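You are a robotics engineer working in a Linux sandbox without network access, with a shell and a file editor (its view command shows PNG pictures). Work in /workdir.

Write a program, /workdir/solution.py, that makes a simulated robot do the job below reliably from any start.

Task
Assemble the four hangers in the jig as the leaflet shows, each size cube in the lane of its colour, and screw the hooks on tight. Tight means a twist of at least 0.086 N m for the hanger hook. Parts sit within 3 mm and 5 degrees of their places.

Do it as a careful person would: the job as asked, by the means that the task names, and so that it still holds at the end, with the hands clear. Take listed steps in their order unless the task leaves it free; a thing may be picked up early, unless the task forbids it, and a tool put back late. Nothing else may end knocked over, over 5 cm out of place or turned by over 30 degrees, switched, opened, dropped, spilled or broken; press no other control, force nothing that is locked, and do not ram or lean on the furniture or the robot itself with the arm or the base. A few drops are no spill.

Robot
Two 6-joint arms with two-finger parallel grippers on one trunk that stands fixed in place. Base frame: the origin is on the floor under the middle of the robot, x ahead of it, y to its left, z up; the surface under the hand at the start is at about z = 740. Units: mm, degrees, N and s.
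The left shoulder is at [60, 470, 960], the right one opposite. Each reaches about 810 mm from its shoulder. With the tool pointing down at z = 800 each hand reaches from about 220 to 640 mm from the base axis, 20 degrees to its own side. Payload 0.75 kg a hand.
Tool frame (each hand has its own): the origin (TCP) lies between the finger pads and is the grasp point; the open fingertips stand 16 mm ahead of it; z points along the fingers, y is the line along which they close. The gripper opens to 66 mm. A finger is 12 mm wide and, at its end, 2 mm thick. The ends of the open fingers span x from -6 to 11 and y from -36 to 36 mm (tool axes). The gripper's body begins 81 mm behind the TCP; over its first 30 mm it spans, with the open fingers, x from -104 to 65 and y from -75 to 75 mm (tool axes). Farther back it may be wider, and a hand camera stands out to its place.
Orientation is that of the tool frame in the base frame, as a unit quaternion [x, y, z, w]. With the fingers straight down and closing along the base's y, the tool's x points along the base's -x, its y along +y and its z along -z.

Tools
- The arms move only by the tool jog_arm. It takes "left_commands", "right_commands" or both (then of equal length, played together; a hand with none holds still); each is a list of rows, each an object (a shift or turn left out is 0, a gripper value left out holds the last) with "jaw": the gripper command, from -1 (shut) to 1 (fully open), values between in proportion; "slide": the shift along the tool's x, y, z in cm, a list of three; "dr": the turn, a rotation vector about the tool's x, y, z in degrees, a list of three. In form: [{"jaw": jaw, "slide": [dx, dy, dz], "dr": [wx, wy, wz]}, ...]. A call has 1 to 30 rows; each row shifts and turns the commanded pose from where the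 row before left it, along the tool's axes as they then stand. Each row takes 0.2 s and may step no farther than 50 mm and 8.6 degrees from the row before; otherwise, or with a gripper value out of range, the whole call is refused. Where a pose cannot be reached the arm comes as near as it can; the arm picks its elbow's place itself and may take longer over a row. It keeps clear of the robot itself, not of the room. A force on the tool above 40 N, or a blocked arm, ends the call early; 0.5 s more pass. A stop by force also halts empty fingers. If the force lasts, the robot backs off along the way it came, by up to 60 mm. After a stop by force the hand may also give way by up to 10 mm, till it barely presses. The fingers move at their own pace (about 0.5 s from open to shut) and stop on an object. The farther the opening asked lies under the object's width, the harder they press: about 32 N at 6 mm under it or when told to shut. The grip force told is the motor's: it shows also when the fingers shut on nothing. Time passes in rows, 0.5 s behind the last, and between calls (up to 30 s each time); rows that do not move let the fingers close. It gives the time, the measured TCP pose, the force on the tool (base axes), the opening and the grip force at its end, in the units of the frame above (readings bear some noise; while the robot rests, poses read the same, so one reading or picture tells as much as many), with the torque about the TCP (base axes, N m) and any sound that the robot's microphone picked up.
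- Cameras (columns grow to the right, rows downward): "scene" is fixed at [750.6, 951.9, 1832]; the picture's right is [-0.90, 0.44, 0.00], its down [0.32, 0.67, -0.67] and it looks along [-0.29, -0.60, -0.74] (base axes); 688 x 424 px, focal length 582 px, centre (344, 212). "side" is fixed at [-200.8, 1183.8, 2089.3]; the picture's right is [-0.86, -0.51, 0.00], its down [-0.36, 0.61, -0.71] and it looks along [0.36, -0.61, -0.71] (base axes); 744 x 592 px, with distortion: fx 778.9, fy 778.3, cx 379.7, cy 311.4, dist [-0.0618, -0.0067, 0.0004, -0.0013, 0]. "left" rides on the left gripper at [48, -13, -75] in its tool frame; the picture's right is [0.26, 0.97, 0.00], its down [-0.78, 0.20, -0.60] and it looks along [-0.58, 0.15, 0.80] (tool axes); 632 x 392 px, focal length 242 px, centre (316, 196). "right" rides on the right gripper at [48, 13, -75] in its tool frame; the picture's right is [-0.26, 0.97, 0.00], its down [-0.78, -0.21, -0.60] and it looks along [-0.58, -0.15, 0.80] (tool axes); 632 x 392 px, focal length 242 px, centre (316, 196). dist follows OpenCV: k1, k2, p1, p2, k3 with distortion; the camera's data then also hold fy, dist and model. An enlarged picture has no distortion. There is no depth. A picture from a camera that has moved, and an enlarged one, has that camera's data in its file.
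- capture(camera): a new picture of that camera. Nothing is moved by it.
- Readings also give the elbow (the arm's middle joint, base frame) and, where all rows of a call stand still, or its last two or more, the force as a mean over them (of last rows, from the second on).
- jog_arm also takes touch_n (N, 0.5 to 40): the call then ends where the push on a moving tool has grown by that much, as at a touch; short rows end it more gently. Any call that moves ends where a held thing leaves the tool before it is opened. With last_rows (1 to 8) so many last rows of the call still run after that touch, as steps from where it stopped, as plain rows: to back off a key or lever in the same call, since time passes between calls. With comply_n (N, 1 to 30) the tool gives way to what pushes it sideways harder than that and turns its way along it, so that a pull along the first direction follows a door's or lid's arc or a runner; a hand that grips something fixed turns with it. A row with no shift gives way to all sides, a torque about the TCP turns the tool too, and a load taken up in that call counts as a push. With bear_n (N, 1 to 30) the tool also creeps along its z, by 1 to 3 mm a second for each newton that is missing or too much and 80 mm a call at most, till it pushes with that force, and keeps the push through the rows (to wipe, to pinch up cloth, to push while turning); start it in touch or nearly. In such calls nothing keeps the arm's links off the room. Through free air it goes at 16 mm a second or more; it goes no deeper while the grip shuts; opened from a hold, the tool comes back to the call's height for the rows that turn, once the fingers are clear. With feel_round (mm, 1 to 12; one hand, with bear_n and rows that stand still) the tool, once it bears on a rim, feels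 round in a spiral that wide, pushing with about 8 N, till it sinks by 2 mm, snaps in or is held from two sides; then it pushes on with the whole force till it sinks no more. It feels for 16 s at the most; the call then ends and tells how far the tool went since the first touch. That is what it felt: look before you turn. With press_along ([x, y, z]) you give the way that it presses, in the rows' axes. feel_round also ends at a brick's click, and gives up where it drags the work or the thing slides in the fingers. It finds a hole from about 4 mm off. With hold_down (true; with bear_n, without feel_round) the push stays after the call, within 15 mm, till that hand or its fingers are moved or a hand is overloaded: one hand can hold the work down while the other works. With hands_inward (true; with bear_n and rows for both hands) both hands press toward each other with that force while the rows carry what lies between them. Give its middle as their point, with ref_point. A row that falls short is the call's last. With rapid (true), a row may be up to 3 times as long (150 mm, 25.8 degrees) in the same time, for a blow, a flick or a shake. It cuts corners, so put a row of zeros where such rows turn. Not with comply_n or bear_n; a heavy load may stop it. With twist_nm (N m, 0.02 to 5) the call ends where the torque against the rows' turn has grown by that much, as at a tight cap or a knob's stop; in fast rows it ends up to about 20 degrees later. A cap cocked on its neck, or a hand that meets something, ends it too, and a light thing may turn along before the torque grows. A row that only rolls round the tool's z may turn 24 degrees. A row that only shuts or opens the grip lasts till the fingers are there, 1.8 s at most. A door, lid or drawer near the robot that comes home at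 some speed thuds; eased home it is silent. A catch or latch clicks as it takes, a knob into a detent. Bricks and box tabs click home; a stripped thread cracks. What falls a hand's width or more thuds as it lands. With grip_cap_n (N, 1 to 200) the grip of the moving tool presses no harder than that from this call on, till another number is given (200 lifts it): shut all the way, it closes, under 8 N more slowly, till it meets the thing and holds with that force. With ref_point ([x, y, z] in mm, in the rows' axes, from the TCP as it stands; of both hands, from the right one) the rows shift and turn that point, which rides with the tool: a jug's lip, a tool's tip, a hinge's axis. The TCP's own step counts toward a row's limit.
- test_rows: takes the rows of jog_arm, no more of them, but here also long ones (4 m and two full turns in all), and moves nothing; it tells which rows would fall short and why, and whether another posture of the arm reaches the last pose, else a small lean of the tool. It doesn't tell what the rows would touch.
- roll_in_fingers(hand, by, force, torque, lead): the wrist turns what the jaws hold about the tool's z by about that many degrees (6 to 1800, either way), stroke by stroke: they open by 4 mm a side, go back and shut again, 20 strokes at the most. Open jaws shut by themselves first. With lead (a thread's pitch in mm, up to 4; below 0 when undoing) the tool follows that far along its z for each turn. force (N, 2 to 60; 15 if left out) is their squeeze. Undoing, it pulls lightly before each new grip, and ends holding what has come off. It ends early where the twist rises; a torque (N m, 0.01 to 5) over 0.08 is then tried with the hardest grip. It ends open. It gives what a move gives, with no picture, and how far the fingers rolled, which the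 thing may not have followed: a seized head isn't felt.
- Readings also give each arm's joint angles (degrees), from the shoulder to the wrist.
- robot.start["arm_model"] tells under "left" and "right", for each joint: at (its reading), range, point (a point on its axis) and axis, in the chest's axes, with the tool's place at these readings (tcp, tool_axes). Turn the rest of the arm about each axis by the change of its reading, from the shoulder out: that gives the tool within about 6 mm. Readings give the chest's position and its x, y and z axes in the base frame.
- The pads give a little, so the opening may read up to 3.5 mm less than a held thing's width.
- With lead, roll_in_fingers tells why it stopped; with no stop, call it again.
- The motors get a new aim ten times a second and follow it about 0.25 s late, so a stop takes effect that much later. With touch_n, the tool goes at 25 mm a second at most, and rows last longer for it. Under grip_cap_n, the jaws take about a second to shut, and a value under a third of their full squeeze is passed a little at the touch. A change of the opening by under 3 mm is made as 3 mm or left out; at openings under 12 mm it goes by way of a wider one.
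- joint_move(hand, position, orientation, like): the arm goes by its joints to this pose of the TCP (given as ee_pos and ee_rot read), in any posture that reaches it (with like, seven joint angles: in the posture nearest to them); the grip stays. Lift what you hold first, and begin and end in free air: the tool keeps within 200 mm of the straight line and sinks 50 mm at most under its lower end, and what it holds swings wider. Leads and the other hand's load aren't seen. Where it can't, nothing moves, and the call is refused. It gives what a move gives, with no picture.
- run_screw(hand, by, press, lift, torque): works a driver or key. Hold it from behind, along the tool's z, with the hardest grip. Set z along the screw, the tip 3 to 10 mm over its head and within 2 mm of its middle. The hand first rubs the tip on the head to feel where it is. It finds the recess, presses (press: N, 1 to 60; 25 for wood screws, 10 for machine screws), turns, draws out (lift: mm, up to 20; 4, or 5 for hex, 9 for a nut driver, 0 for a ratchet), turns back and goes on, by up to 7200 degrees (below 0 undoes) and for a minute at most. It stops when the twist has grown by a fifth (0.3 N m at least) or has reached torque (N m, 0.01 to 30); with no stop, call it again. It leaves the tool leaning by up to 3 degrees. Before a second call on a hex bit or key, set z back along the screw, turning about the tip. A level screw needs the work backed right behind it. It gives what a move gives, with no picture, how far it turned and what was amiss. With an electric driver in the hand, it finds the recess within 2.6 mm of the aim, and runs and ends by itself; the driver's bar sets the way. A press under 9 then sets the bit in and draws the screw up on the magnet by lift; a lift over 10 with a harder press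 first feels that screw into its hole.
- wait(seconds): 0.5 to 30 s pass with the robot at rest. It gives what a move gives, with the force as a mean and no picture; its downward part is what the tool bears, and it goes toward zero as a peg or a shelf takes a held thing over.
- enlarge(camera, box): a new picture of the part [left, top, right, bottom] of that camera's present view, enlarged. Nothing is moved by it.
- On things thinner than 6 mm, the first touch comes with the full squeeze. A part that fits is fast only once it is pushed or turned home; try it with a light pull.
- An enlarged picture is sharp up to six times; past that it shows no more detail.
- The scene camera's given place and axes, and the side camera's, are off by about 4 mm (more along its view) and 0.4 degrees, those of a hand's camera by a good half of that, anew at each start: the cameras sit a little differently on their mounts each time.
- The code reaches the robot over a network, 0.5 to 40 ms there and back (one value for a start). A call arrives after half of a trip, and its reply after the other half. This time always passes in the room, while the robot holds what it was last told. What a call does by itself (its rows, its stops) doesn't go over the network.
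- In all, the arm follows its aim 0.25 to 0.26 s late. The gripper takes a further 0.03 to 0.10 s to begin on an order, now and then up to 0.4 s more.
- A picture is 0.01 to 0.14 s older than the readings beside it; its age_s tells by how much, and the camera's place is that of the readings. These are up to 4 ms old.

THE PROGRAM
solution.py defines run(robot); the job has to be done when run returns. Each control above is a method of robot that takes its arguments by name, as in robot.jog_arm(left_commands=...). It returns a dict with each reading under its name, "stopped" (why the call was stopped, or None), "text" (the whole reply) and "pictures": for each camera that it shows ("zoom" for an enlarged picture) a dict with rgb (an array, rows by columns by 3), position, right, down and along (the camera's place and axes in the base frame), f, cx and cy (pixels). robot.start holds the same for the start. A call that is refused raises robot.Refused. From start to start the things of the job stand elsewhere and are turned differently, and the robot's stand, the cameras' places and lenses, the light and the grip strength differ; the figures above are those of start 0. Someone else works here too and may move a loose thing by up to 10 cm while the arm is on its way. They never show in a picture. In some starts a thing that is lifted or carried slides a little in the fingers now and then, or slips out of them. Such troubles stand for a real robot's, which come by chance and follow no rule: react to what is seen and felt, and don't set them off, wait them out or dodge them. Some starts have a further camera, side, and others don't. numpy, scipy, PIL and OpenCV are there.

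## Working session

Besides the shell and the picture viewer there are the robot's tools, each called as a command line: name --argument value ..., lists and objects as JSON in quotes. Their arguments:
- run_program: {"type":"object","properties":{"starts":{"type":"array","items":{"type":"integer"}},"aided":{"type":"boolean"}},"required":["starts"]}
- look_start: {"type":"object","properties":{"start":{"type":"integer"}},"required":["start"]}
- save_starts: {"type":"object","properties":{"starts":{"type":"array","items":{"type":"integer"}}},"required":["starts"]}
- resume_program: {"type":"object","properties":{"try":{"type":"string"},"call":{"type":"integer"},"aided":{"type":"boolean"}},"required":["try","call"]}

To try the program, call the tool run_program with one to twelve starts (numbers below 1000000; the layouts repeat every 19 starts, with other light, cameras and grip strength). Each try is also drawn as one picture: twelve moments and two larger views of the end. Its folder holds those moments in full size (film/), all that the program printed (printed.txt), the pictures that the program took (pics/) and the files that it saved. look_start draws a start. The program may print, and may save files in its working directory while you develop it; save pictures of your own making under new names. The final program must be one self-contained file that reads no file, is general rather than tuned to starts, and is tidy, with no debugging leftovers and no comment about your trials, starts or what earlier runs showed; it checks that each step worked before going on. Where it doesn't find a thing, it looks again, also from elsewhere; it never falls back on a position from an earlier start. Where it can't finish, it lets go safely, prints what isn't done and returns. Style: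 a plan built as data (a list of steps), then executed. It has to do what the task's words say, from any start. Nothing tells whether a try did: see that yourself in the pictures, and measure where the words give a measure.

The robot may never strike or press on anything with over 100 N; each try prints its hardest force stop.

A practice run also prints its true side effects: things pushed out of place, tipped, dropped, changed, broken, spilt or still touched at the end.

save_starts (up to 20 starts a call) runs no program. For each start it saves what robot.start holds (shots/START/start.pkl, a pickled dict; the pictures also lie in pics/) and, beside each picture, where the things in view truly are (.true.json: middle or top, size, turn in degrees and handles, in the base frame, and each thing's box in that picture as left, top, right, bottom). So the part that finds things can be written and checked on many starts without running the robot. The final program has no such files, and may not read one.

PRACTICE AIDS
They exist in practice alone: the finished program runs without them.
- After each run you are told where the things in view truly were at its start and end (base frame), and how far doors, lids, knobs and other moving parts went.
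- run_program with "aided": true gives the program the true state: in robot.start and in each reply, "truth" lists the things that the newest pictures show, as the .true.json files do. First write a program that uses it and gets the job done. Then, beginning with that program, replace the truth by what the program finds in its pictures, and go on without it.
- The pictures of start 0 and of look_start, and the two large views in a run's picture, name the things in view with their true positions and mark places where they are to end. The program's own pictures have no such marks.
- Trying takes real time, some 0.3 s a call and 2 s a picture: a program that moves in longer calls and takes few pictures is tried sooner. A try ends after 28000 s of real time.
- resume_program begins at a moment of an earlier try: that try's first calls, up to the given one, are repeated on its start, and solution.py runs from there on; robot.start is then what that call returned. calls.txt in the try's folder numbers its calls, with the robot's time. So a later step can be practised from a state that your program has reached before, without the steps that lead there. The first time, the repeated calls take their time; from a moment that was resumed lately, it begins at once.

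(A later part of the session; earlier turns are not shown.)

```bash
cd /workdir; cat src/70_hands.py
```

```text
# ---------------------------------------------------------------- handling

FORK, TIGHT = 5.0, 0.27         # the jaws' opening on a hook's wire; the twist to which hooks are done up


class Hands:
    """Takes, sets down and screws on parts."""

    def __init__(self, cell, eyes):
        self.cell, self.eyes = cell, eyes
        self.turns = dict.fromkeys(COLOURS, 0.0)        # by which each lane's hook has been screwed on

    def come_to(self, arm, T, opening, hover):
        self.cell.make_room(arm)
        arm.jaws(opening)
        self.cell.travel(arm, arm.posture(backed(T, hover)))

    def withdraw(self, arm, distance):
        """Draws the hand back that far, or as far as the arm reaches."""
        ends = [backed(arm.tcp, share * distance) for share in (1, 0.7, 0.4, 0)]
        arm.glide(next((T for T in ends if arm.joints(T, arm.range) is not None), arm.tcp), rest=1)

    def let_go(self, arm):
        part = arm.load
        arm.glide(arm.tcp)
        arm.jaws(arm.grip.opening)
        arm.load = None
        self.withdraw(arm, HANDLING[part.kind].hover)

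    def approach(self, leg, part):
        """Brings the open hand astride the part, if that still is where and how the leg expects it. Gives the pose aimed at."""
        arm, grip, giver = leg.arm, leg.grip, self.cell.other(leg.arm)
        part.pose = leg.start
        self.come_to(arm, part.pose @ grip.pose, grip.opening, HANDLING[part.kind].hover)
        for doubt in (3, 1.2):
            turn = doubt * (0.5 if part.kind in ('bar', 'yoke') else 1.5)
            height, lean = (doubt, turn) if giver.load else (1, turn / 2) if part.astray else (0.7, 0.2)
            if not self.eyes.measure(arm, part, (doubt, doubt, height, lean, lean, turn)):
                self.withdraw(arm, 30)
                if not giver.load:
                    self.eyes.lose(part)
                raise Trouble(f'the {part.kind} was not where it had been')
            if gap(part.pose, leg.start)[1] > 45 * RAD:
                self.withdraw(arm, 30)
                raise Trouble(f'the {part.kind} lies another way round')
            T = part.pose @ grip.pose
            if doubt > 2:
                arm.glide(backed(T, 14), learn=0.5, rest=1)
        arm.settle(T, 1.0, TIP)
        return T

    def take(self, leg, part):
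        """Takes the part: from the other hand, or from where it lies, and then it is lifted."""
        arm, grip, giver = leg.arm, leg.grip, self.cell.other(leg.arm)
        T = self.approach(leg, part)
        arm.jaws(0)
        found = arm.opening
        if found < 1.2 or abs(found - grip.width + 1) > (2.2 if grip.fine else 4.5):
            arm.jaws(grip.opening)
            self.withdraw(arm, HANDLING[part.kind].hover)
            if not giver.load:
                self.eyes.lose(part)
            raise Trouble(f'the jaws shut to {found:.0f} mm, not on the {part.kind}')
        arm.load, arm.grip, arm.source, arm.slipped = part, grip, None if giver.load else part.pose, False
        arm.grasp = arm.hold = shifted(inv(grip.pose), arm.tcp[:3, :3].T @ (T[:3, 3] - arm.tcp[:3, 3]) * (1, 0, 1))
        if giver.load:
            self.let_go(giver)
            self.cell.park(giver)
        else:
            arm.glide(raised(arm.tcp, leg.rise), rest=1)
        if self.check(arm) > HANDLING[part.kind].slide or grip.fine and arm.opening < grip.width - 3.2:
            raise Trouble(f'the {part.kind} has slid in the fingers')

    def check(self, arm):
        """Makes sure of the held part. Tells how far it has slid in the fingers."""
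        part = arm.load
        if arm.opening < 1.2 or arm.slipped:
            part.pose = arm.tcp @ arm.hold
            self.let_go(arm)
            self.eyes.lose(part)
            raise Trouble(f'the {part.kind} slipped out of the fingers')
        self.eyes.check_hold(arm)
        return math.dist(apply(inv(arm.grasp), PADS), apply(inv(arm.hold), PADS))

    def miss(self, arm, goal):
        """Where the held part's leading point is, from where it is at the goal."""
        lead = HANDLING[arm.load.kind].lead
        return apply(arm.tcp @ arm.hold, lead) - apply(goal, lead)

    def lower(self, arm, goal, height):
        """Aims the held part that far above the goal; tells how far above it the part has got."""
        arm.glide(raised(goal, height) @ inv(arm.hold), step=6)
        return self.miss(arm, goal)[2]

    def touch(self, arm, goal, spot, depth):
        """Brings the held part down at a spot, to that depth below its entry at most.

        Tells where it came down, and where it has slid to from there."""
        how, trial = HANDLING[arm.load.kind], shifted(goal, spot)
        arm.settle(raised(trial, how.entry + 3.5) @ inv(arm.hold), how.play, apply(arm.hold, how.lead))
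        aimed = self.miss(arm, goal)
        self.lower(arm, trial, how.entry - depth)
        reached = self.miss(arm, goal) - how.entry * UP
        log('   peck', spot[:2], aimed[:2], reached, arm.force)
        return np.r_[aimed[:2], reached[2]], reached

    def thread(self, arm, goal):
        """Feels the held part onto a stud, by light touches at the likeliest spots. Gives the goal as felt, or None.

        A hook drops by little, so the height of the stud's tip is felt first, with a touch on either side of its middle."""
        how, hook = HANDLING[arm.load.kind], arm.load.kind == 'hook'
        ahead = unit((goal[:3, 3] - (arm.tcp @ arm.lens)[:3, 3]) * (1, 1, 0))
        spots = area((-4, -4), (4.1, 4.1), 0.25)
        prior = (1 + (spots @ ahead / 1.5) ** 2 + (spots @ np.cross(UP, ahead) / 1.1) ** 2) ** -1.5

        def fitting(offsets):
            return np.exp(-(np.linalg.norm(offsets[..., :2], axis=-1) / (1.3 * how.play)) ** 4)

        def touch(spot, depth):
            if touches:
                arm.glide(raised(arm.tcp, max(rim, touches[-1][2]) + 4.5 - touches[-1][2]))
            touches.extend(self.touch(arm, goal, spot, depth))
            return max(rim, touches[-1][2])

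        touches, rim, chances = [], -2.5 if hook else -1.2, fitting(spots[:, None] - spots)
        for side in (-1, 1) if hook else ():
            rim = touch(4 * side * self.cell.jig.pose[:3, 1], 3)
        for _ in range(6):
            odds = prior * np.prod([0.4 + fitting(spots - old) if old[2] < rim - 1.9 else 1 - 0.75 * fitting(spots - old)
                                    for old in touches], axis=0)
            rim = touch(spots[np.argmax(chances @ odds)], 4.7 - rim)
            if touches[-1][2] < rim - 1.9:
                return shifted(goal, touches[-1] * (1, 1, 0) + hook * (rim + THREAD) * UP)
        return None

    def sink(self, arm, goal):
        """Lowers the held part step by step, till it rests on something. Tells how far above the goal that is."""
        height, stalls, free = self.miss(arm, goal)[2], 0, max(arm.force[2], 0)
        while stalls < 2 and height > -7:
            before, target = height, max(height - 9, min(height - 4, -3))
            height = self.lower(arm, goal, target)
            if height < 12 or height > target + 3:
                log('   down', round(target, 1), self.miss(arm, goal), arm.force)
            if target + 1.8 < height < 1.5 or height > target + 6 or height < 1.5 and arm.force[2] > free + 8:
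                break
            stalls += before - height < 2
        return height

    def seated(self, arm, goal):
        """Lowers the held part, and tells whether it comes to rest at the goal."""
        height = self.sink(arm, goal)
        if height > 2.6:
            self.lower(arm, goal, height)
            self.check(arm)
            height = self.miss(arm, goal)[2]
            log('   SHORT', self.miss(arm, goal))
        return -(2.5 if arm.load.kind == 'hook' else 7) < height < 2.6

    def slot_in(self, arm, goal):
        """Lowers a bar or a yoke into the jig's slots, while the other hand watches. Tells whether it got to the goal."""
        jig, kind = self.cell.jig, arm.load.kind
        place, rim = inv(jig.pose) @ goal, BLOCK_TOP - BAR_TOP * (kind == 'yoke')

        def watched():
            self.eyes.watch(arm)
            target = jig.pose @ place
            return shifted(target, self.miss(arm, target) * (1, 1, 0) * (kind == 'yoke'))

        for _ in range(3):
            self.check(arm)
            ends = apply(inv(goal) @ arm.tcp @ arm.hold, [(0, -125, 0), (0, 125, 0)])
            arm.glide(raised(arm.tcp, rim + 12 - ends[:, 2].min()), rest=2)
            goal = watched()
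            arm.settle(raised(goal, rim + 6) @ inv(arm.hold), 0.8, apply(arm.hold, HANDLING[kind].lead))
            self.lower(arm, goal, rim - 9)
            goal = watched()
            ends = apply(inv(goal) @ arm.tcp @ arm.hold, [(0, -125, 0), (0, 125, 0)])
            log('   half', ends[0], ends[1])
            if ends[:, 2].max() > rim - 4.2:
                log('   STUCK')
                place = place @ pose(p=(0, 1.2 * np.sign(ends[0, 2] - ends[1, 2]), 0))
            elif self.seated(arm, goal):
                return True
        return False

    def mount(self, arm, goal, hanger):
        """Sets the held part down at the goal: a bar in its slots, anything else on the stud of the hanger."""
        part, how = arm.load, HANDLING[arm.load.kind]
        self.cell.travel(arm, arm.posture(raised(goal, how.entry + HEADROOM) @ inv(arm.hold)))
        for _ in range(3 if hanger else 1):
            if self.stud_on(arm, goal, hanger) if hanger else self.slot_in(arm, goal):
                part.pose = goal
                self.let_go(arm)
                return
            self.lift_clear(arm, goal)
        raise Trouble(f'the {part.kind} does not go into its place')

    def stud_on(self, arm, goal, hanger):
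        """Lowers the held part over the hanger's stud. Tells whether it got to the goal."""
        kind = arm.load.kind
        self.check(arm)
        goal = shifted(goal, self.eyes.measure_stud(arm, hanger))
        arm.glide(raised(goal, HANDLING[kind].entry + 8) @ inv(arm.hold), learn=0.5, rest=1)
        self.check(arm)
        goal = self.thread(arm, goal)
        return goal is not None and (self.seated(arm, goal) or kind == 'yoke' and self.slot_in(arm, goal))

    def lift_clear(self, arm, goal):
        """Lifts the held part straight up, off the stud or out of the slots."""
        rise = HANDLING[arm.load.kind].entry + HEADROOM - self.miss(arm, goal)[2]
        arm.glide(raised(arm.tcp, max(rise, 0)), rest=1)

    def set_down(self, arm, goal):
        """Sets the held part down at the goal, or on whatever stops it above there."""
        part = arm.load
        if np.linalg.norm(self.miss(arm, goal)[:2]) > 20 or gap(arm.tcp @ arm.hold, goal)[1] > 30 * RAD:
            self.cell.travel(arm, arm.posture(raised(goal, LIFT + HEADROOM) @ inv(arm.hold)))
            self.check(arm)
        arm.settle(raised(goal, np.clip(self.miss(arm, goal)[2], 5, 18)) @ inv(arm.hold))
        if self.sink(arm, goal) > 2.6:
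            self.check(arm)
            goal = arm.tcp @ arm.hold
        part.pose = goal
        self.let_go(arm)

    def hold_out(self, arm, goal):
        """Holds the part out for the other hand."""
        self.cell.travel(arm, arm.posture(goal @ arm.grip.pose))
        self.check(arm)
        arm.load.pose = arm.tcp @ arm.hold

    def put_back(self, arm):
        """Sets the held part down where it was taken from, or else on free ground; a hook never on its peg."""
        part, cell = arm.load, self.cell
        cell.make_room(arm)
        arm.play([{}])
        self.check(arm)
        part.pose = arm.tcp @ arm.hold
        back = arm.source is not None and (part.kind != 'hook' or part.astray)
        if back and np.linalg.norm(part.place[:2] - arm.source[:2, 3]) < 20:
            return self.set_down(arm, arm.source)
        if cell.scenery(part).clearance(apply(part.pose, part_points(part.kind)), 8) < 7:
            arm.glide(raised(arm.tcp, cell.way_out(part)))
        held, room = Grip(inv(arm.hold), arm.grip.width, arm.grip.opening), cell.scenery(part)
        for goals in ([arm.source] * back, [T @ A for T in resting_places(cell, part) for A in HANDLING[part.kind].alike]):
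            goal = grip_cost(arm, held, goals, LIFT + HEADROOM, HANDLING[part.kind].hover, room, part.pose)[1]
            if goal is not None:
                part.astray |= goal is not arm.source
                return self.set_down(arm, goal)
        part.astray = True
        self.set_down(arm, raised(part.pose, TRAY_Z - apply(part.pose, part_points(part.kind))[:, 2].min()))

    def swing_jig(self, arm, pivot, angle):
        """Slides the jig round a pivot, holding it by the end that is nearer to the arm."""
        jig = self.cell.jig
        end = np.sign(apply(inv(jig.pose), arm.shoulder)[1])
        goal, room = turned_about(jig.pose, pivot, angle), self.cell.scenery(jig)

        def cost(G):
            return abs(G[0, 3]) / 100 + sum(reach_cost(arm, T @ G, backed(T @ G, 50)) + squeeze_cost(room, T @ G, 46, 50)
                                            for T in (jig.pose, goal))

        T = jig.pose @ min((astride((x, 119 * end, 16), hand_axes(heading, tilt), 4) for x in (-70, 0, 70)
                            for heading in (0, math.pi) for tilt in degrees(0, 40, 10)), key=cost)
        self.come_to(arm, T, 46, 50)
        arm.glide(backed(T, 12), learn=0.5)
        arm.settle(T, 0.7, TIP)
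        arm.jaws(0)
        log('   jig grip', arm.opening)
        start = arm.tcp
        try:
            arm.follow([arm.posture(turned_about(start, pivot, share * angle)) for share in eased(12)], rest=2)
            self.cell.move_jig(arm.tcp @ inv(start) @ jig.pose)
        finally:
            arm.glide(arm.tcp)
            arm.jaws(46)
            self.withdraw(arm, 50)

    def roll(self, arm, angle, **options):
        """Rolls the last joint alone. Tells whether it got there unhindered."""
        count = math.ceil(abs(angle) / (20 * RAD))
        return arm.spin([angle / count] * count, **options)

    def sunk(self, lane):
        return min(self.turns[lane] * PITCH, THREAD)

    def fork(self, arm, hook, least=-math.pi / 2):
        """Brings the open hand over the hook's loop. Gives heading, tilt and a roll above the least one; None if no hook is there."""
        top = apply(hook.pose, (0, 0, LOOP_TOP - 1))
        cost, heading, tilt = fork_stance(arm, top, self.cell.scenery(hook))
        if cost == math.inf:
            raise Trouble('there is no room to turn the hook')

        def roll_at_wire():
            wire = hand_axes(heading, tilt).T @ hook.pose[:3, 0]
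            return least + (math.atan2(wire[1], wire[0]) - least) % math.pi

        self.come_to(arm, fork_pose(top, heading, tilt, roll_at_wire()), 40, 35)
        log('   fork', round(cost, 2), round(heading / RAD), round(tilt / RAD), round(roll_at_wire() / RAD))
        return (heading, tilt, roll_at_wire()) if self.eyes.measure(arm, hook, (1, 1, 0.7, 1.5, 1.5, 8)) else None

    def note_turn(self, arm, hook, lane, angle):
        """Takes note that the hook has been screwed on by an angle, up to where the fork stands."""
        seat = raised(hook.pose, self.sunk(lane))
        self.turns[lane] += angle / (2 * math.pi)
        hook.pose = flat_pose(seat[:3, 3] - self.sunk(lane) * UP, math.atan2(-arm.tcp[0, 1], arm.tcp[1, 1]))

    def screw(self, arm, hook, lane):
        """Spins the hook down, half a turn at a stroke, with the fingers as a fork on its loop, and pulls it tight.

        Tells whether the hook was there."""
        if not (stance := self.fork(arm, hook)):
            return False
        (heading, tilt, roll), twist = stance, 0.0
        for stroke in range(26):
            if stroke % 4 == 0:
                arm.settle(fork_pose(hook.place + (LOOP_TOP - 0.4) * UP, heading, tilt, roll), 1.0, TIP)
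            arm.jaws(FORK)
            start = arm.q[5]
            free = self.roll(arm, math.pi / 2 - roll, twist_nm=0.12)
            twist = arm.twist
            if not free or stroke > 12:
                log('   stroke', stroke, free, round(arm.q[5] / RAD), round(twist, 2), arm.opening, arm.force)
            if not free or twist > 0.12:
                twist = self.tighten(arm)
            roll += (arm.q[5] - start) * arm.sense
            self.note_turn(arm, hook, lane, (arm.q[5] - start) * arm.sense)
            arm.jaws(66)
            if twist > TIGHT:
                break
            if roll > math.pi / 2 - 0.1:
                self.roll(arm, -math.pi)
                roll -= math.pi
        self.withdraw(arm, 35)
        log('   turns', self.turns[lane], 'twist', twist)
        if twist <= TIGHT or self.sunk(lane) < 0.85 * THREAD:
            raise Trouble('the hook does not get tight' if twist <= TIGHT else 'the hook sticks before it is down')
        return True

    def slacken(self, arm, hook, lane):
        """Undoes the hook by an eighth of a turn, which frees the cube under it."""
        if stance := self.fork(arm, hook, -math.pi / 4):
            arm.settle(fork_pose(hook.place + (LOOP_TOP - 0.4) * UP, *stance), 1.0, TIP)
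            arm.jaws(FORK)
            arm.spin([-9 * RAD] * 5)
            self.note_turn(arm, hook, lane, -45 * RAD)
            arm.jaws(66)
            self.withdraw(arm, 35)

    def square(self, cube, angle):
        """Turns a cube on its stud to that angle from its ideal pose, by a pinch from the side."""
        arm, T = side_pinch(self.cell.arms, cube.pose @ pose(rot_z(angle)), self.cell.scenery(cube))
        self.come_to(arm, T @ pose(p=-60 * UP), 27, 0)
        seen = Thing('cube', cube.pose, cube.colour)
        self.eyes.measure(arm, seen, (1.5, 1.5, 0.7, 0.3, 0.3, 6), cube)
        T = shifted(T, seen.place - cube.place)
        arm.glide(T @ pose(p=-16 * UP), learn=0.5, rest=1)
        arm.settle(T, 0.8, TIP)
        arm.jaws(0)
        log('   pinch', arm.side, T[:3, 2], arm.opening)
        arm.jaws(27)
        arm.glide(T @ pose(p=-60 * UP), rest=1)

    def tighten(self, arm):
        """Turns on in small steps for as long as the twist keeps rising. Gives the twist that was reached."""
        for step in range(7):
            arm.spin([7 * RAD, 0, 0])
            log('     tighten', round(arm.q[5] / RAD), round(arm.twist, 2), arm.opening)
            if arm.twist > TIGHT or step > 2 and arm.twist < 0.1:
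                break
        return arm.twist
```

```bash
cd /workdir; cat src/65_eyes.py
```

```text
# ---------------------------------------------------------------- looking

PADS = TIP - 5 * UP         # where a part lies between the fingers, in the tool frame
CLOSE_UPS = {'bar': ((0, 0, 70), 70), 'yoke': ((0, 0, 52), 55), 'cube': ((0, 0, 0), 40), 'hook': ((0, 0, 14), 48)}


def among(point, places):
    return np.linalg.norm(places - point, axis=1).min() < 15


def neighbours(part):
    """The poses of the parts that would stand next to this one in its rack."""
    step = np.array([0, 68, 0] if part.kind == 'hook' else [55, 0, 0])
    return [part.pose @ pose(p=side * step) for side in (-1, 1)]


def squared(grip, hold, up):
    """A frame between the pads, with its z against the way that the part would slide; and the hold, set square to the pads."""
    if grip.stem:
        up = unit(hold[:3, 2] * (1, 0, 1))
        turn = swing(hold[:3, 2], up)
    else:
        turn = swing(hold[:3, :3] @ grip.pose[:3, 1], np.array([0.0, 1.0, 0.0]))
    return pose(rot_y(math.atan2(up[0], up[2])), PADS), pose(turn, PADS - turn @ PADS) @ hold


def solid(part):
    """The pieces of a part that show whichever way up it is."""
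    return part.pieces[:1] if part.kind == 'cube' else part.pieces


def look_alikes(kind, T):
    """The pose, and those that are easily mistaken for it."""
    return [T @ A for A in spins(2 if kind == 'hook' else 1)]


def shown(fit, part):
    """Whether enough of the outline is found for the part to be there."""
    return fit.share > {'cube': 0.36, 'hook': 0.46}.get(part.kind, 0.5) and fit.agreeing > 15


def refit(part, starts, stands, spread):
    """The best fit of the part to some views, each with its screens, from any of the starts; and the pose that it gives.

    The spread is in level axes through the part's origin."""
    found = []
    for T in starts:
        level = flat_pose(T[:3, 3], 0)
        fit = track([Sight(view, level, screens) for view, screens in stands], [piece.moved(inv(level) @ T) for piece in solid(part)], spread)
        found.append((fit, nudged(level, fit.nudge) @ inv(level) @ T))
    return max(found, key=lambda pair: pair[0].agreeing - 0.4 * pair[0].sought)


class Eyes:
    """Finds and measures things with the cameras on the hands."""

    def __init__(self, cell):
        self.cell = cell

    def screens(self, arm, *but):
        """What may hide a thing from the arm's camera."""
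        return self.cell.around(arm, self.cell.unknown, *but) + ([] if arm.load in but else arm.carried())

    def pictures(self, arm, kind, T):
        point, span = CLOSE_UPS[kind]
        return [look(arm, apply(T, point), span)] + ([] if kind == 'cube' else [look(arm)])

    def tour(self, arm, options, marks, count, but=None, axis=np.zeros(3)):
        """Visits some of the postures: each time the one that shows the most marks, or shows them from a new side.

        With an axis, only the sides round that axis count."""
        frame, fingers = View(arm.whole_view, arm.lens), Obstacles([arm.fingers(np.eye(4))])
        room, sights, rays = Obstacles(self.screens(arm, *[but] * bool(but))), [], []
        for T in map(arm.tool, options):
            local, eye = apply(inv(T), marks), apply(T, frame.eye)
            sights.append((frame.shows(frame.project(local), 15) & ~fingers.hide(frame.eye, local) & ~room.hide(eye, marks))
                         * ramp(np.linalg.norm(marks - eye, axis=1), 520, 300))
            rays.append(unit((marks - eye) @ (np.eye(3) - np.outer(axis, axis))))
        worth = np.array(sights)
        while count and worth.sum() > 0:
            best = int(np.argmax(worth.sum(1) / (5 + np.linalg.norm(options - arm.q, axis=1))))
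            worth[best] = 0
            try:
                path = self.cell.route(arm, options[best])
            except Trouble:
                continue
            log('   tour', len(options), round(sights[best].mean(), 2), apply(arm.tool(options[best]), frame.eye))
            worth *= 1 - sights[best] * (1 - 0.55 * ramp(np.linalg.norm(rays - rays[best], axis=2), 0.2, 0.9))
            count -= 1
            arm.travel(path)
            yield

    def scout(self, arm, low, high, count):
        """Pictures of a patch of the table."""
        cell = self.cell
        cell.make_room(arm)
        arm.jaws(66)
        options = cell.free_views(arm, [q for target in cell.ground(area(low + 40, high, 90)) for q in viewpoints(
            arm, target, (0,), (0, 18, 36), (-40, 0, 40), (290,))])
        for _ in self.tour(arm, options, cell.ground(area(low, high, 30)) + 12 * UP, count):
            yield look(arm)

    def vacant(self, points):
        """Which of the points are clear of all that is known."""
        return self.cell.scenery(self.cell.unknown).distances(points) > 3

    def spot(self, arm, views, kind, colour, places):
        """The parts of that kind that the views show and that are not known yet."""
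        if kind == 'cube':
            yield from self.spot_cubes(arm, views[-1], colour, places)
            return
        (line, _), _, _, height = SKELETONS[kind]
        guesses = [T for thing in self.cell.things if thing.kind == kind for T in neighbours(thing)]
        guesses += islice(scan(views, kind, places[self.vacant(places + height * UP)]), 8)
        while guesses:
            T = guesses.pop(0)
            if among(T[:3, 3], places) and self.vacant(apply(T, line[abs(line[:, 1]) < 85])).all():
                part = Thing(kind, T)
                fit, part.pose = refit(part, look_alikes(kind, T), [(view, self.screens(arm)) for view in views],
                                       (3, 4, 1, 0.3, 0.3, 8 if kind == 'hook' else 2.5))
                if fit.share > 0.5:
                    log('   spot', kind, T[:3, 3], round(fit.share, 2), fit.sought)
                if fit.share > 0.57 and fit.agreeing > 30:
                    guesses[:0] = neighbours(part)
                    yield part

    def spot_cubes(self, arm, view, colour, places):
        tried = []
        for middle, size in blobs(view, colour, TRAY_Z + 8):
            for _ in range(2):
                middle = view.hit(view.project(middle), self.cell.ground(middle[None])[0, 2] + 8)
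            if (150 < size < 900 and all(np.linalg.norm(middle - other) > 10 for other in tried) and len(tried) < 4
                    and among(middle, places) and self.vacant(middle[None] + 9 * UP)[0]):
                tried.append(middle)
                T = measure_cube(look(arm, middle, 45), colour, middle, self.screens(arm))
                log('   spot cube', colour, middle, size, T is not None and T[:3, 2])
                if T is not None:
                    yield Thing('cube', T, colour)

    def search(self, arm, wanted, low, high, count):
        """Looks over a patch of the table for parts, given by kind and colour. Those found leave the list and are given."""
        low, high = np.array(low, float), np.array(high, float)
        places, views, found = self.cell.ground(area(low, high, 3)), [], []
        for view in self.scout(arm, low, high, count) if wanted else ():
            views.append(view)
            for kind, colour in dict.fromkeys(wanted):
                for part in islice(self.spot(arm, views[-4:], kind, colour, places), wanted.count((kind, colour))):
                    wanted.remove((kind, colour))
                    found.append(part)
                    self.cell.things.append(part)
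            if not wanted:
                break
        return found

    def survey(self):
        """Finds the parts: the bars and cubes with the left arm, the yokes and hooks with the right one."""
        cell, side = self.cell, self.cell.jig.place[1]
        cell.things = [thing for thing in cell.things if thing.kind in ('fixture', 'jig')]
        bars = self.search(cell.left, [('bar', '')] * 4, (300, side + 130), (690, side + 470), 6)
        if len(bars) < 4:
            raise Trouble('not all bars are to be seen')
        middle = np.mean([bar.place for bar in bars], axis=0) * (1, 1, 0)
        cell.bench = Thing('bench', flat_pose(middle, np.median([wrap(yaw_of(bar.pose), math.pi) for bar in bars])))
        cell.things.append(cell.bench)
        wanted = [('cube', colour) for colour in COLOURS]
        self.search(cell.left, wanted, (210, side + 130), (740, 560), 8)
        others = [('yoke', '')] * 4
        yokes = self.search(cell.right, others, *apply(cell.bench.pose, [(-110, -735, 0), (110, -480, 0)])[:, :2], 8)
        if len(yokes) == 4:
            way = middle - np.mean([yoke.place for yoke in yokes], axis=0)
            cell.bench.pose = flat_pose(middle, math.atan2(-way[0], way[1]))
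        others += [('hook', '')] * 4
        self.search(cell.right, others, *apply(cell.bench.pose, [(-210, -745, 0), (-110, -470, 0)])[:, :2], 8)
        if cell.unknown in cell.things:
            cell.things.remove(cell.unknown)
        log('bench', middle, yaw_of(cell.bench.pose) / RAD, 'missing', wanted + others)

    def examine(self, part):
        """Looks closely at what may be a part that lies anyhow, and corrects its pose. Tells whether it is that part."""
        cell, points = self.cell, apply(part.pose, np.concatenate(list(cores(part.kind, part.colour).values())))
        middle, span = points.mean(0), 1.1 * np.linalg.norm(np.ptp(points, axis=0)) + 28
        options = {arm: list(viewpoints(arm, middle, (-50, -25, 0, 25, 50), (0, 20, 40), (-50, 0, 50), (190, 250))) for arm in cell.arms}
        arm = max(cell.arms, key=lambda arm: len(options[arm]))
        cell.make_room(arm)
        arm.jaws(66)
        clear = [q for q in cell.free_views(arm, options[arm]) if Obstacles([part]).clearance(arm.bulk(q)) > 35]
        stands = [(look(arm, middle, span), self.screens(arm)) for _ in self.tour(arm, clear, points, 3)]
        if len(stands) < 2:
            return False
        starts = look_alikes(part.kind, part.pose)
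        if part.kind == 'cube':
            starts += [flat_pose(part.place, yaw) for yaw in degrees(0, 60, 30)]
        for doubt in (3, 1):
            turn = doubt * {'cube': 3, 'hook': 2}.get(part.kind, 1.3)
            fit, part.pose = refit(part, starts, stands, (doubt, doubt, doubt, turn, turn, turn))
            starts = [part.pose]
        log('   examine', part.kind, part.place, part.pose[:3, 2], round(fit.share, 2), fit.sought)
        if part.kind == 'cube':
            part.pose = way_up([view for view, _ in stands], part.pose, part.colour)
            log('     faces', [round(face_score(view, part.pose, part.colour), 2) for view, _ in stands], part.pose[:3, 2])
        return fit.share > (0.47 if part.kind == 'hook' else 0.55) and fit.agreeing > 40

    def find_stray(self, views, kind, colour, low, high):
        """Looks for an unknown part of that kind in the views of a patch of the table. Tells whether it has been found."""
        cell, rated = self.cell, []
        known = cell.backdrop()
        for T in islice(stray_poses(views, known, kind, colour, np.r_[low - 60, TABLE_Z], np.r_[high + 60, 900]), 5):
            part, turn = Thing(kind, T, colour, astray=True), 3 if kind in ('bar', 'yoke') else 6
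            fit, part.pose = refit(part, [T], [(view, known) for view in views], (3, 3, 3, turn, turn, turn))
            log('   stray', kind, part.place, round(fit.share, 2), fit.sought)
            rated += [(fit.agreeing - 0.4 * fit.sought, part)] * (fit.share > 0.4)
        for _, part in sorted(rated, key=lambda pair: -pair[0])[:3]:
            if self.examine(part):
                cell.things.append(part)
                return True
        return False

    def gone(self, views):
        """Forgets the loose parts that the views should show but do not, and gives their kinds and colours."""
        missed = []
        for part in self.cell.loose():
            screens = [thing for thing in self.cell.backdrop() if thing is not part]
            fit, _ = refit(part, [part.pose], [(view, screens) for view in views], (1.5, 1.5, 1, 1, 1, 1))
            if fit.sought > 80:
                log('   still there', part.kind, round(fit.share, 2), fit.sought)
            if fit.sought > 80 and fit.share < 0.42:
                self.cell.things.remove(part)
                missed.append((part.kind, part.colour))
        return missed

    def seek(self, kind, colour, near):
        """Looks for a part round the place where it was last, then in the jig, then all over. Tells whether it is found."""
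        cell, views, wanted = self.cell, [], [(kind, colour)]
        arms = sorted(cell.arms, key=lambda arm: np.linalg.norm(arm.shoulder - near))
        patches = [(arms[0], near[:2] - 130, near[:2] + 130, 6), (arms[0], near[:2] - 220, near[:2] + 220, 7)]
        patches += [(arm, cell.jig.place[:2] - 140, cell.jig.place[:2] + 140, 5) for arm in arms]
        patches += [(arm, *np.sort([(215, a), (740, b)] * np.array([1, np.sign(arm.shoulder[1])]), axis=0), 6)
                    for arm in arms for a, b in ((-60, 260), (240, 595))]
        for arm, low, high, count in patches:
            low, high = np.clip([low, high], (215, -600), (760, 600))
            fresh = list(self.scout(arm, low, high, count))
            wanted += self.gone(fresh) if fresh and not views else []
            views += fresh
            wanted = [sort for sort in wanted if not (fresh and self.find_stray(views[-10:], *sort, low, high))]
            if (kind, colour) not in wanted:
                return True
        log('   NOT FOUND', kind, colour)
        return False

    def lose(self, part):
        """Forgets a part that is not where it was, and looks for it."""
        self.cell.things.remove(part)
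        self.seek(part.kind, part.colour, part.place)

    def measure(self, arm, part, spread, *but):
        """Corrects the pose of a part that lies still, from where the arm is. Tells whether the part is there."""
        views, screens = self.pictures(arm, part.kind, part.pose), self.screens(arm, part, *but)
        fit, T = refit(part, look_alikes(part.kind, part.pose), [(view, screens) for view in views], spread)
        log('   measure', part.kind, fit.nudge[:3], fit.nudge[3:] / RAD, round(fit.share, 2), fit.sought, 'FLIP' * bool(gap(T, part.pose)[1] > 2))
        if not shown(fit, part):
            return False
        part.pose = way_up(views, T, part.colour) if part.kind == 'cube' else T
        return True

    def stays(self, arm, part, hanger):
        """Whether a part is still where it has just been fitted. A yoke's outline merges with that of its bar."""
        under = [hanger['bar']] if part.kind == 'yoke' else []
        whole = fixture(part.pose, *solid(part), *[piece.moved(inv(part.pose) @ bar.pose) for bar in under for piece in bar.pieces])
        stands = [(view, self.screens(arm, part, *under)) for view in self.pictures(arm, part.kind, part.pose)]
        fit, T = refit(whole, [part.pose], stands, (1.5, 1.5, 1.5, 1.5, 1.5, 2))
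        log('   stays', part.kind, fit.nudge[:3], fit.nudge[3:] / RAD, round(fit.share, 2), fit.sought)
        return shown(fit, part) and gap(T, part.pose)[0] < 6

    def skew(self, arm, cube):
        """By how much a fitted cube is turned from square, as seen from above past its hook."""
        options = self.cell.free_views(arm, viewpoints(arm, cube.place, (-40, 0, 40), (10, 22, 34), (-50, 0, 50), (190, 240)))
        starts, angles = [cube.pose @ pose(rot_z(angle)) for angle in degrees(-36, 36, 12)], []
        for _ in self.tour(arm, options, apply(cube.pose, ring(11, 8, 8)), 4, cube):
            fit, T = refit(cube, starts, [(look(arm, cube.place, 40), self.screens(arm, cube))], (2, 2, 1, 0.5, 0.5, 5))
            angles += [wrap(yaw_of(T) - yaw_of(self.cell.jig.pose), math.pi / 2)] * (fit.share > 0.5 and fit.agreeing > 30)
            log('   skew', round(wrap(yaw_of(T) - yaw_of(self.cell.jig.pose), math.pi / 2) / RAD, 1), round(fit.share, 2), fit.sought)
            if len(angles) == 2 and np.ptp(angles) < 1.5 * RAD:
                break
        if not angles:
            raise Trouble('the cube is not to be seen under its hook')
        return np.median(angles)

    def check_hold(self, arm):
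        """Measures how the part lies in the fingers: as it was taken, or slid down by more or less."""
        part, grip = arm.load, arm.grip
        views, screens = self.pictures(arm, part.kind, arm.tcp @ arm.hold), self.screens(arm, part)

        def trial(hold, drop, across, down, turn):
            frame, hold = squared(grip, hold, arm.tcp[2, :3])
            local = raised(inv(frame) @ hold, -drop)
            spread = np.array([across, 0.45, down, 0.5, turn, 4 if grip.stem else 0.5]) + (not grip.fine) * np.array([1, 0.5, 1, 3, 2, 4])
            fit = track([Sight(view, arm.tcp @ frame, screens) for view in views], [piece.moved(local) for piece in part.pieces], spread)
            return fit, nudged(frame, fit.nudge) @ local

        still = trial(arm.grasp, 0, 0.7, 0.7, 0.7)
        slides = [trial(arm.grasp, *guess) for guess in ((4, 1, 3, 3), (11, 1.5, 3.5, 5), (19, 2, 3.5, 7))]
        if gap(arm.grasp, arm.hold)[0] > 3:
            slides.append(trial(arm.hold, 0, 1.5, 2, 3))
        slid = max(slides, key=lambda pair: pair[0].score)
        fit, hold = slid if slid[0].score > still[0].score + 0.08 else still
        log('   hold', part.kind, (inv(arm.grasp) @ hold)[:3, 3], rotvec((inv(arm.grasp) @ hold)[:3, :3]) / RAD, round(still[0].share, 2), round(slid[0].share, 2), fit.sought, arm.opening, 'SLID' * (fit is slid[0]))
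        if fit.share > 0.42:
            arm.hold = hold

    def sight_jig(self, arm, view, T):
        """Where the view shows the jig, if that is near T; else None."""
        jig, mounted = self.cell.jig, self.cell.mounted()
        for kinds, spread in (((Sight,), (5, 5, 3, 0.2, 0.2, 1.5)), ((Sight, LabelSight), (1.5, 1.5, 1.5, 0.2, 0.2, 0.5))):
            screens = self.screens(arm, jig, *mounted) + [fixture(T, *jig.pieces[1:])]
            screens += [Thing(part.kind, T @ inv(jig.pose) @ part.pose) for part in mounted]
            fit = track([kind(view, T, screens) for kind in kinds], PATCHES, spread)
            T = nudged(T, fit.nudge)
        log('   jig seen', (inv(jig.pose) @ T)[:3, 3], rotvec((inv(jig.pose) @ T)[:3, :3]) / RAD, round(fit.share, 2), fit.sought)
        return T if fit.share > 0.6 and fit.agreeing > 40 else None

    def watch(self, arm):
        """Has the idle hand's camera tell how the held bar or yoke stands to the jig, and corrects the hold by that."""
        cell, jig, part = self.cell, self.cell.jig, arm.load
        idle, T = cell.other(arm), arm.tcp @ arm.hold
        ends = apply(T, [(0, y, 8) for y in (-122, 122)])
        marks = np.r_[np.tile(ends, (4, 1)), apply(T, [(0, 0, 20), (0, 0, 40)]),
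                      apply(jig.pose, [(x + 15, y, 2) for x in LANES.values() for y in (-60, 35, 85)])]
        idle.jaws(66)
        options = cell.free_views(idle, viewpoints(idle, (T[:3, 3] + jig.place) / 2, range(-60, 76, 15), (30, 42, 54),
                                                   (-50, -20, 20, 50), (230, 280, 330)), 45)
        stands = []
        for _ in self.tour(idle, options, marks, 4, part, T[:3, 1]):
            whole = look(idle)
            seen = self.sight_jig(idle, whole, jig.pose)
            if seen is not None:
                screens = self.screens(idle, part)
                middle = fixture(T, box((-15, 15), (-100, 100), (-8, 20)))
                stands.append((seen, [(whole, screens)] + [(look(idle, end, 80), screens + [middle])
                                                           for end in ends if whole.shows(whole.project(end), 10)]))
            if len(stands) == 2:
                break
        else:
            raise Trouble('the jig is not to be seen')
        cell.move_jig(between(stands[0][0], stands[1][0], 0.5))
        sights = [Sight(view, seen @ inv(jig.pose) @ T, screens) for seen, views in stands for view, screens in views]
        for spread in ((3, 3, 3, 1.5, 1.5, 1.5), (7, 7, 8, 3, 7, 3)):
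            fit = track(sights, part.pieces, spread, 96)
            log('   watch', fit.nudge[:3], fit.nudge[3:] / RAD, round(fit.share, 2), fit.sought)
            if fit.share > 0.5:
                arm.hold = nudged(arm.hold, fit.nudge)
                return
        raise Trouble(f'the {part.kind} is not to be seen over the jig')

    def measure_stud(self, arm, hanger):
        """How the stud's tip is displaced from where it is thought to be, seen past the held part from two sides."""
        bar, cube = hanger['bar'], hanger.get('cube')
        tip, above, frame = raised(bar.pose, STUD_TOP), arm.tcp, View(arm.whole_view, arm.lens)
        carried, room = Obstacles([arm.fingers(np.eye(4)), Thing(arm.load.kind, arm.hold)]), self.cell.obstacles(arm)
        marks = apply(tip, np.r_[ring(5, 1, 8), ring(5, -8, 8)])
        stands = [T for step in product(range(-48, 49, 8), range(-48, 49, 8), (2, 18)) for T in [shifted(above, step)]
                  if frame.shows(frame.project(local := apply(inv(T), marks)), 20).all() and not carried.hide(frame.eye, local).any()
                  and arm.joints(T) is not None and room.clearance(arm.points(T), 6) >= 6]
        if not stands:
            raise Trouble('the stud is hidden')
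        rays = unit(tip[:3, 3] - np.array([apply(T, frame.eye) for T in stands]))
        ways = np.array([gap(T, above)[0] for T in stands])
        merits = np.minimum(abs(np.cross(rays[:, None], rays)[..., 2]), 0.24) - 0.002 * (ways[:, None] + ways)
        views = []
        for index in divmod(int(merits.argmax()), len(stands)):
            arm.glide(stands[index], step=14, rest=2)
            views.append((look(arm, tip[:3, 3] - 9 * UP, 36), self.screens(arm, bar, cube)))
        log('   pair', len(stands), round(merits.max(), 2), ways[list(divmod(int(merits.argmax()), len(stands)))])
        start, doubts = tip, (2, 5)
        if cube:
            fit = track([Sight(view, cube.pose, screens) for view, screens in views], cube.pieces[:1], (3, 3, 1.5, 0.3, 0.3, 4))
            log('   cube under', fit.nudge[:3], fit.nudge[3:] / RAD, round(fit.share, 2), fit.sought)
            if fit.share > 0.4:
                start, doubts = shifted(tip, cube.pose[:3, :3] @ fit.nudge[:3]), (0.6, 2)
        stud = [rod((0, 0, -24), (0, 0, -10), 2.5), bar.pieces[-1].moved(pose(p=-STUD_TOP * UP))]
        sights = [Sight(view, start, screens + [cube] * bool(cube)) for view, screens in views]
        for doubt in doubts:
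            fit = track(sights, stud, (doubt, doubt, 0.8, 1, 1, 0.01))
            log('   stud', fit.nudge[:3], fit.nudge[3:] / RAD, round(fit.share, 2), fit.sought, len(sights))
            if fit.share > 0.4:
                return nudged(start, fit.nudge)[:3, 3] - tip[:3, 3]
        raise Trouble('the stud is not to be seen')

    def measure_jig(self):
        """Finds the jig anew, in case it has moved: two views have to agree."""
        cell, jig, found = self.cell, self.cell.jig, []
        for arm in sorted(cell.arms, key=lambda arm: np.linalg.norm(arm.shoulder - jig.place)):
            middle = apply(jig.pose, (0, 40, 0))[:2]
            for view in self.scout(arm, middle - 125, middle + 125, 5):
                T = self.sight_jig(arm, view, match_jig(view, jig.pose))
                for other in found if T is not None else ():
                    if gap(T, other)[0] < 6:
                        cell.move_jig(between(T, other, 0.5))
                        log('   jig', jig.place, yaw_of(jig.pose) / RAD)
                        return
                found += [T] * (T is not None)
        raise Trouble('the jig is not to be seen')
```

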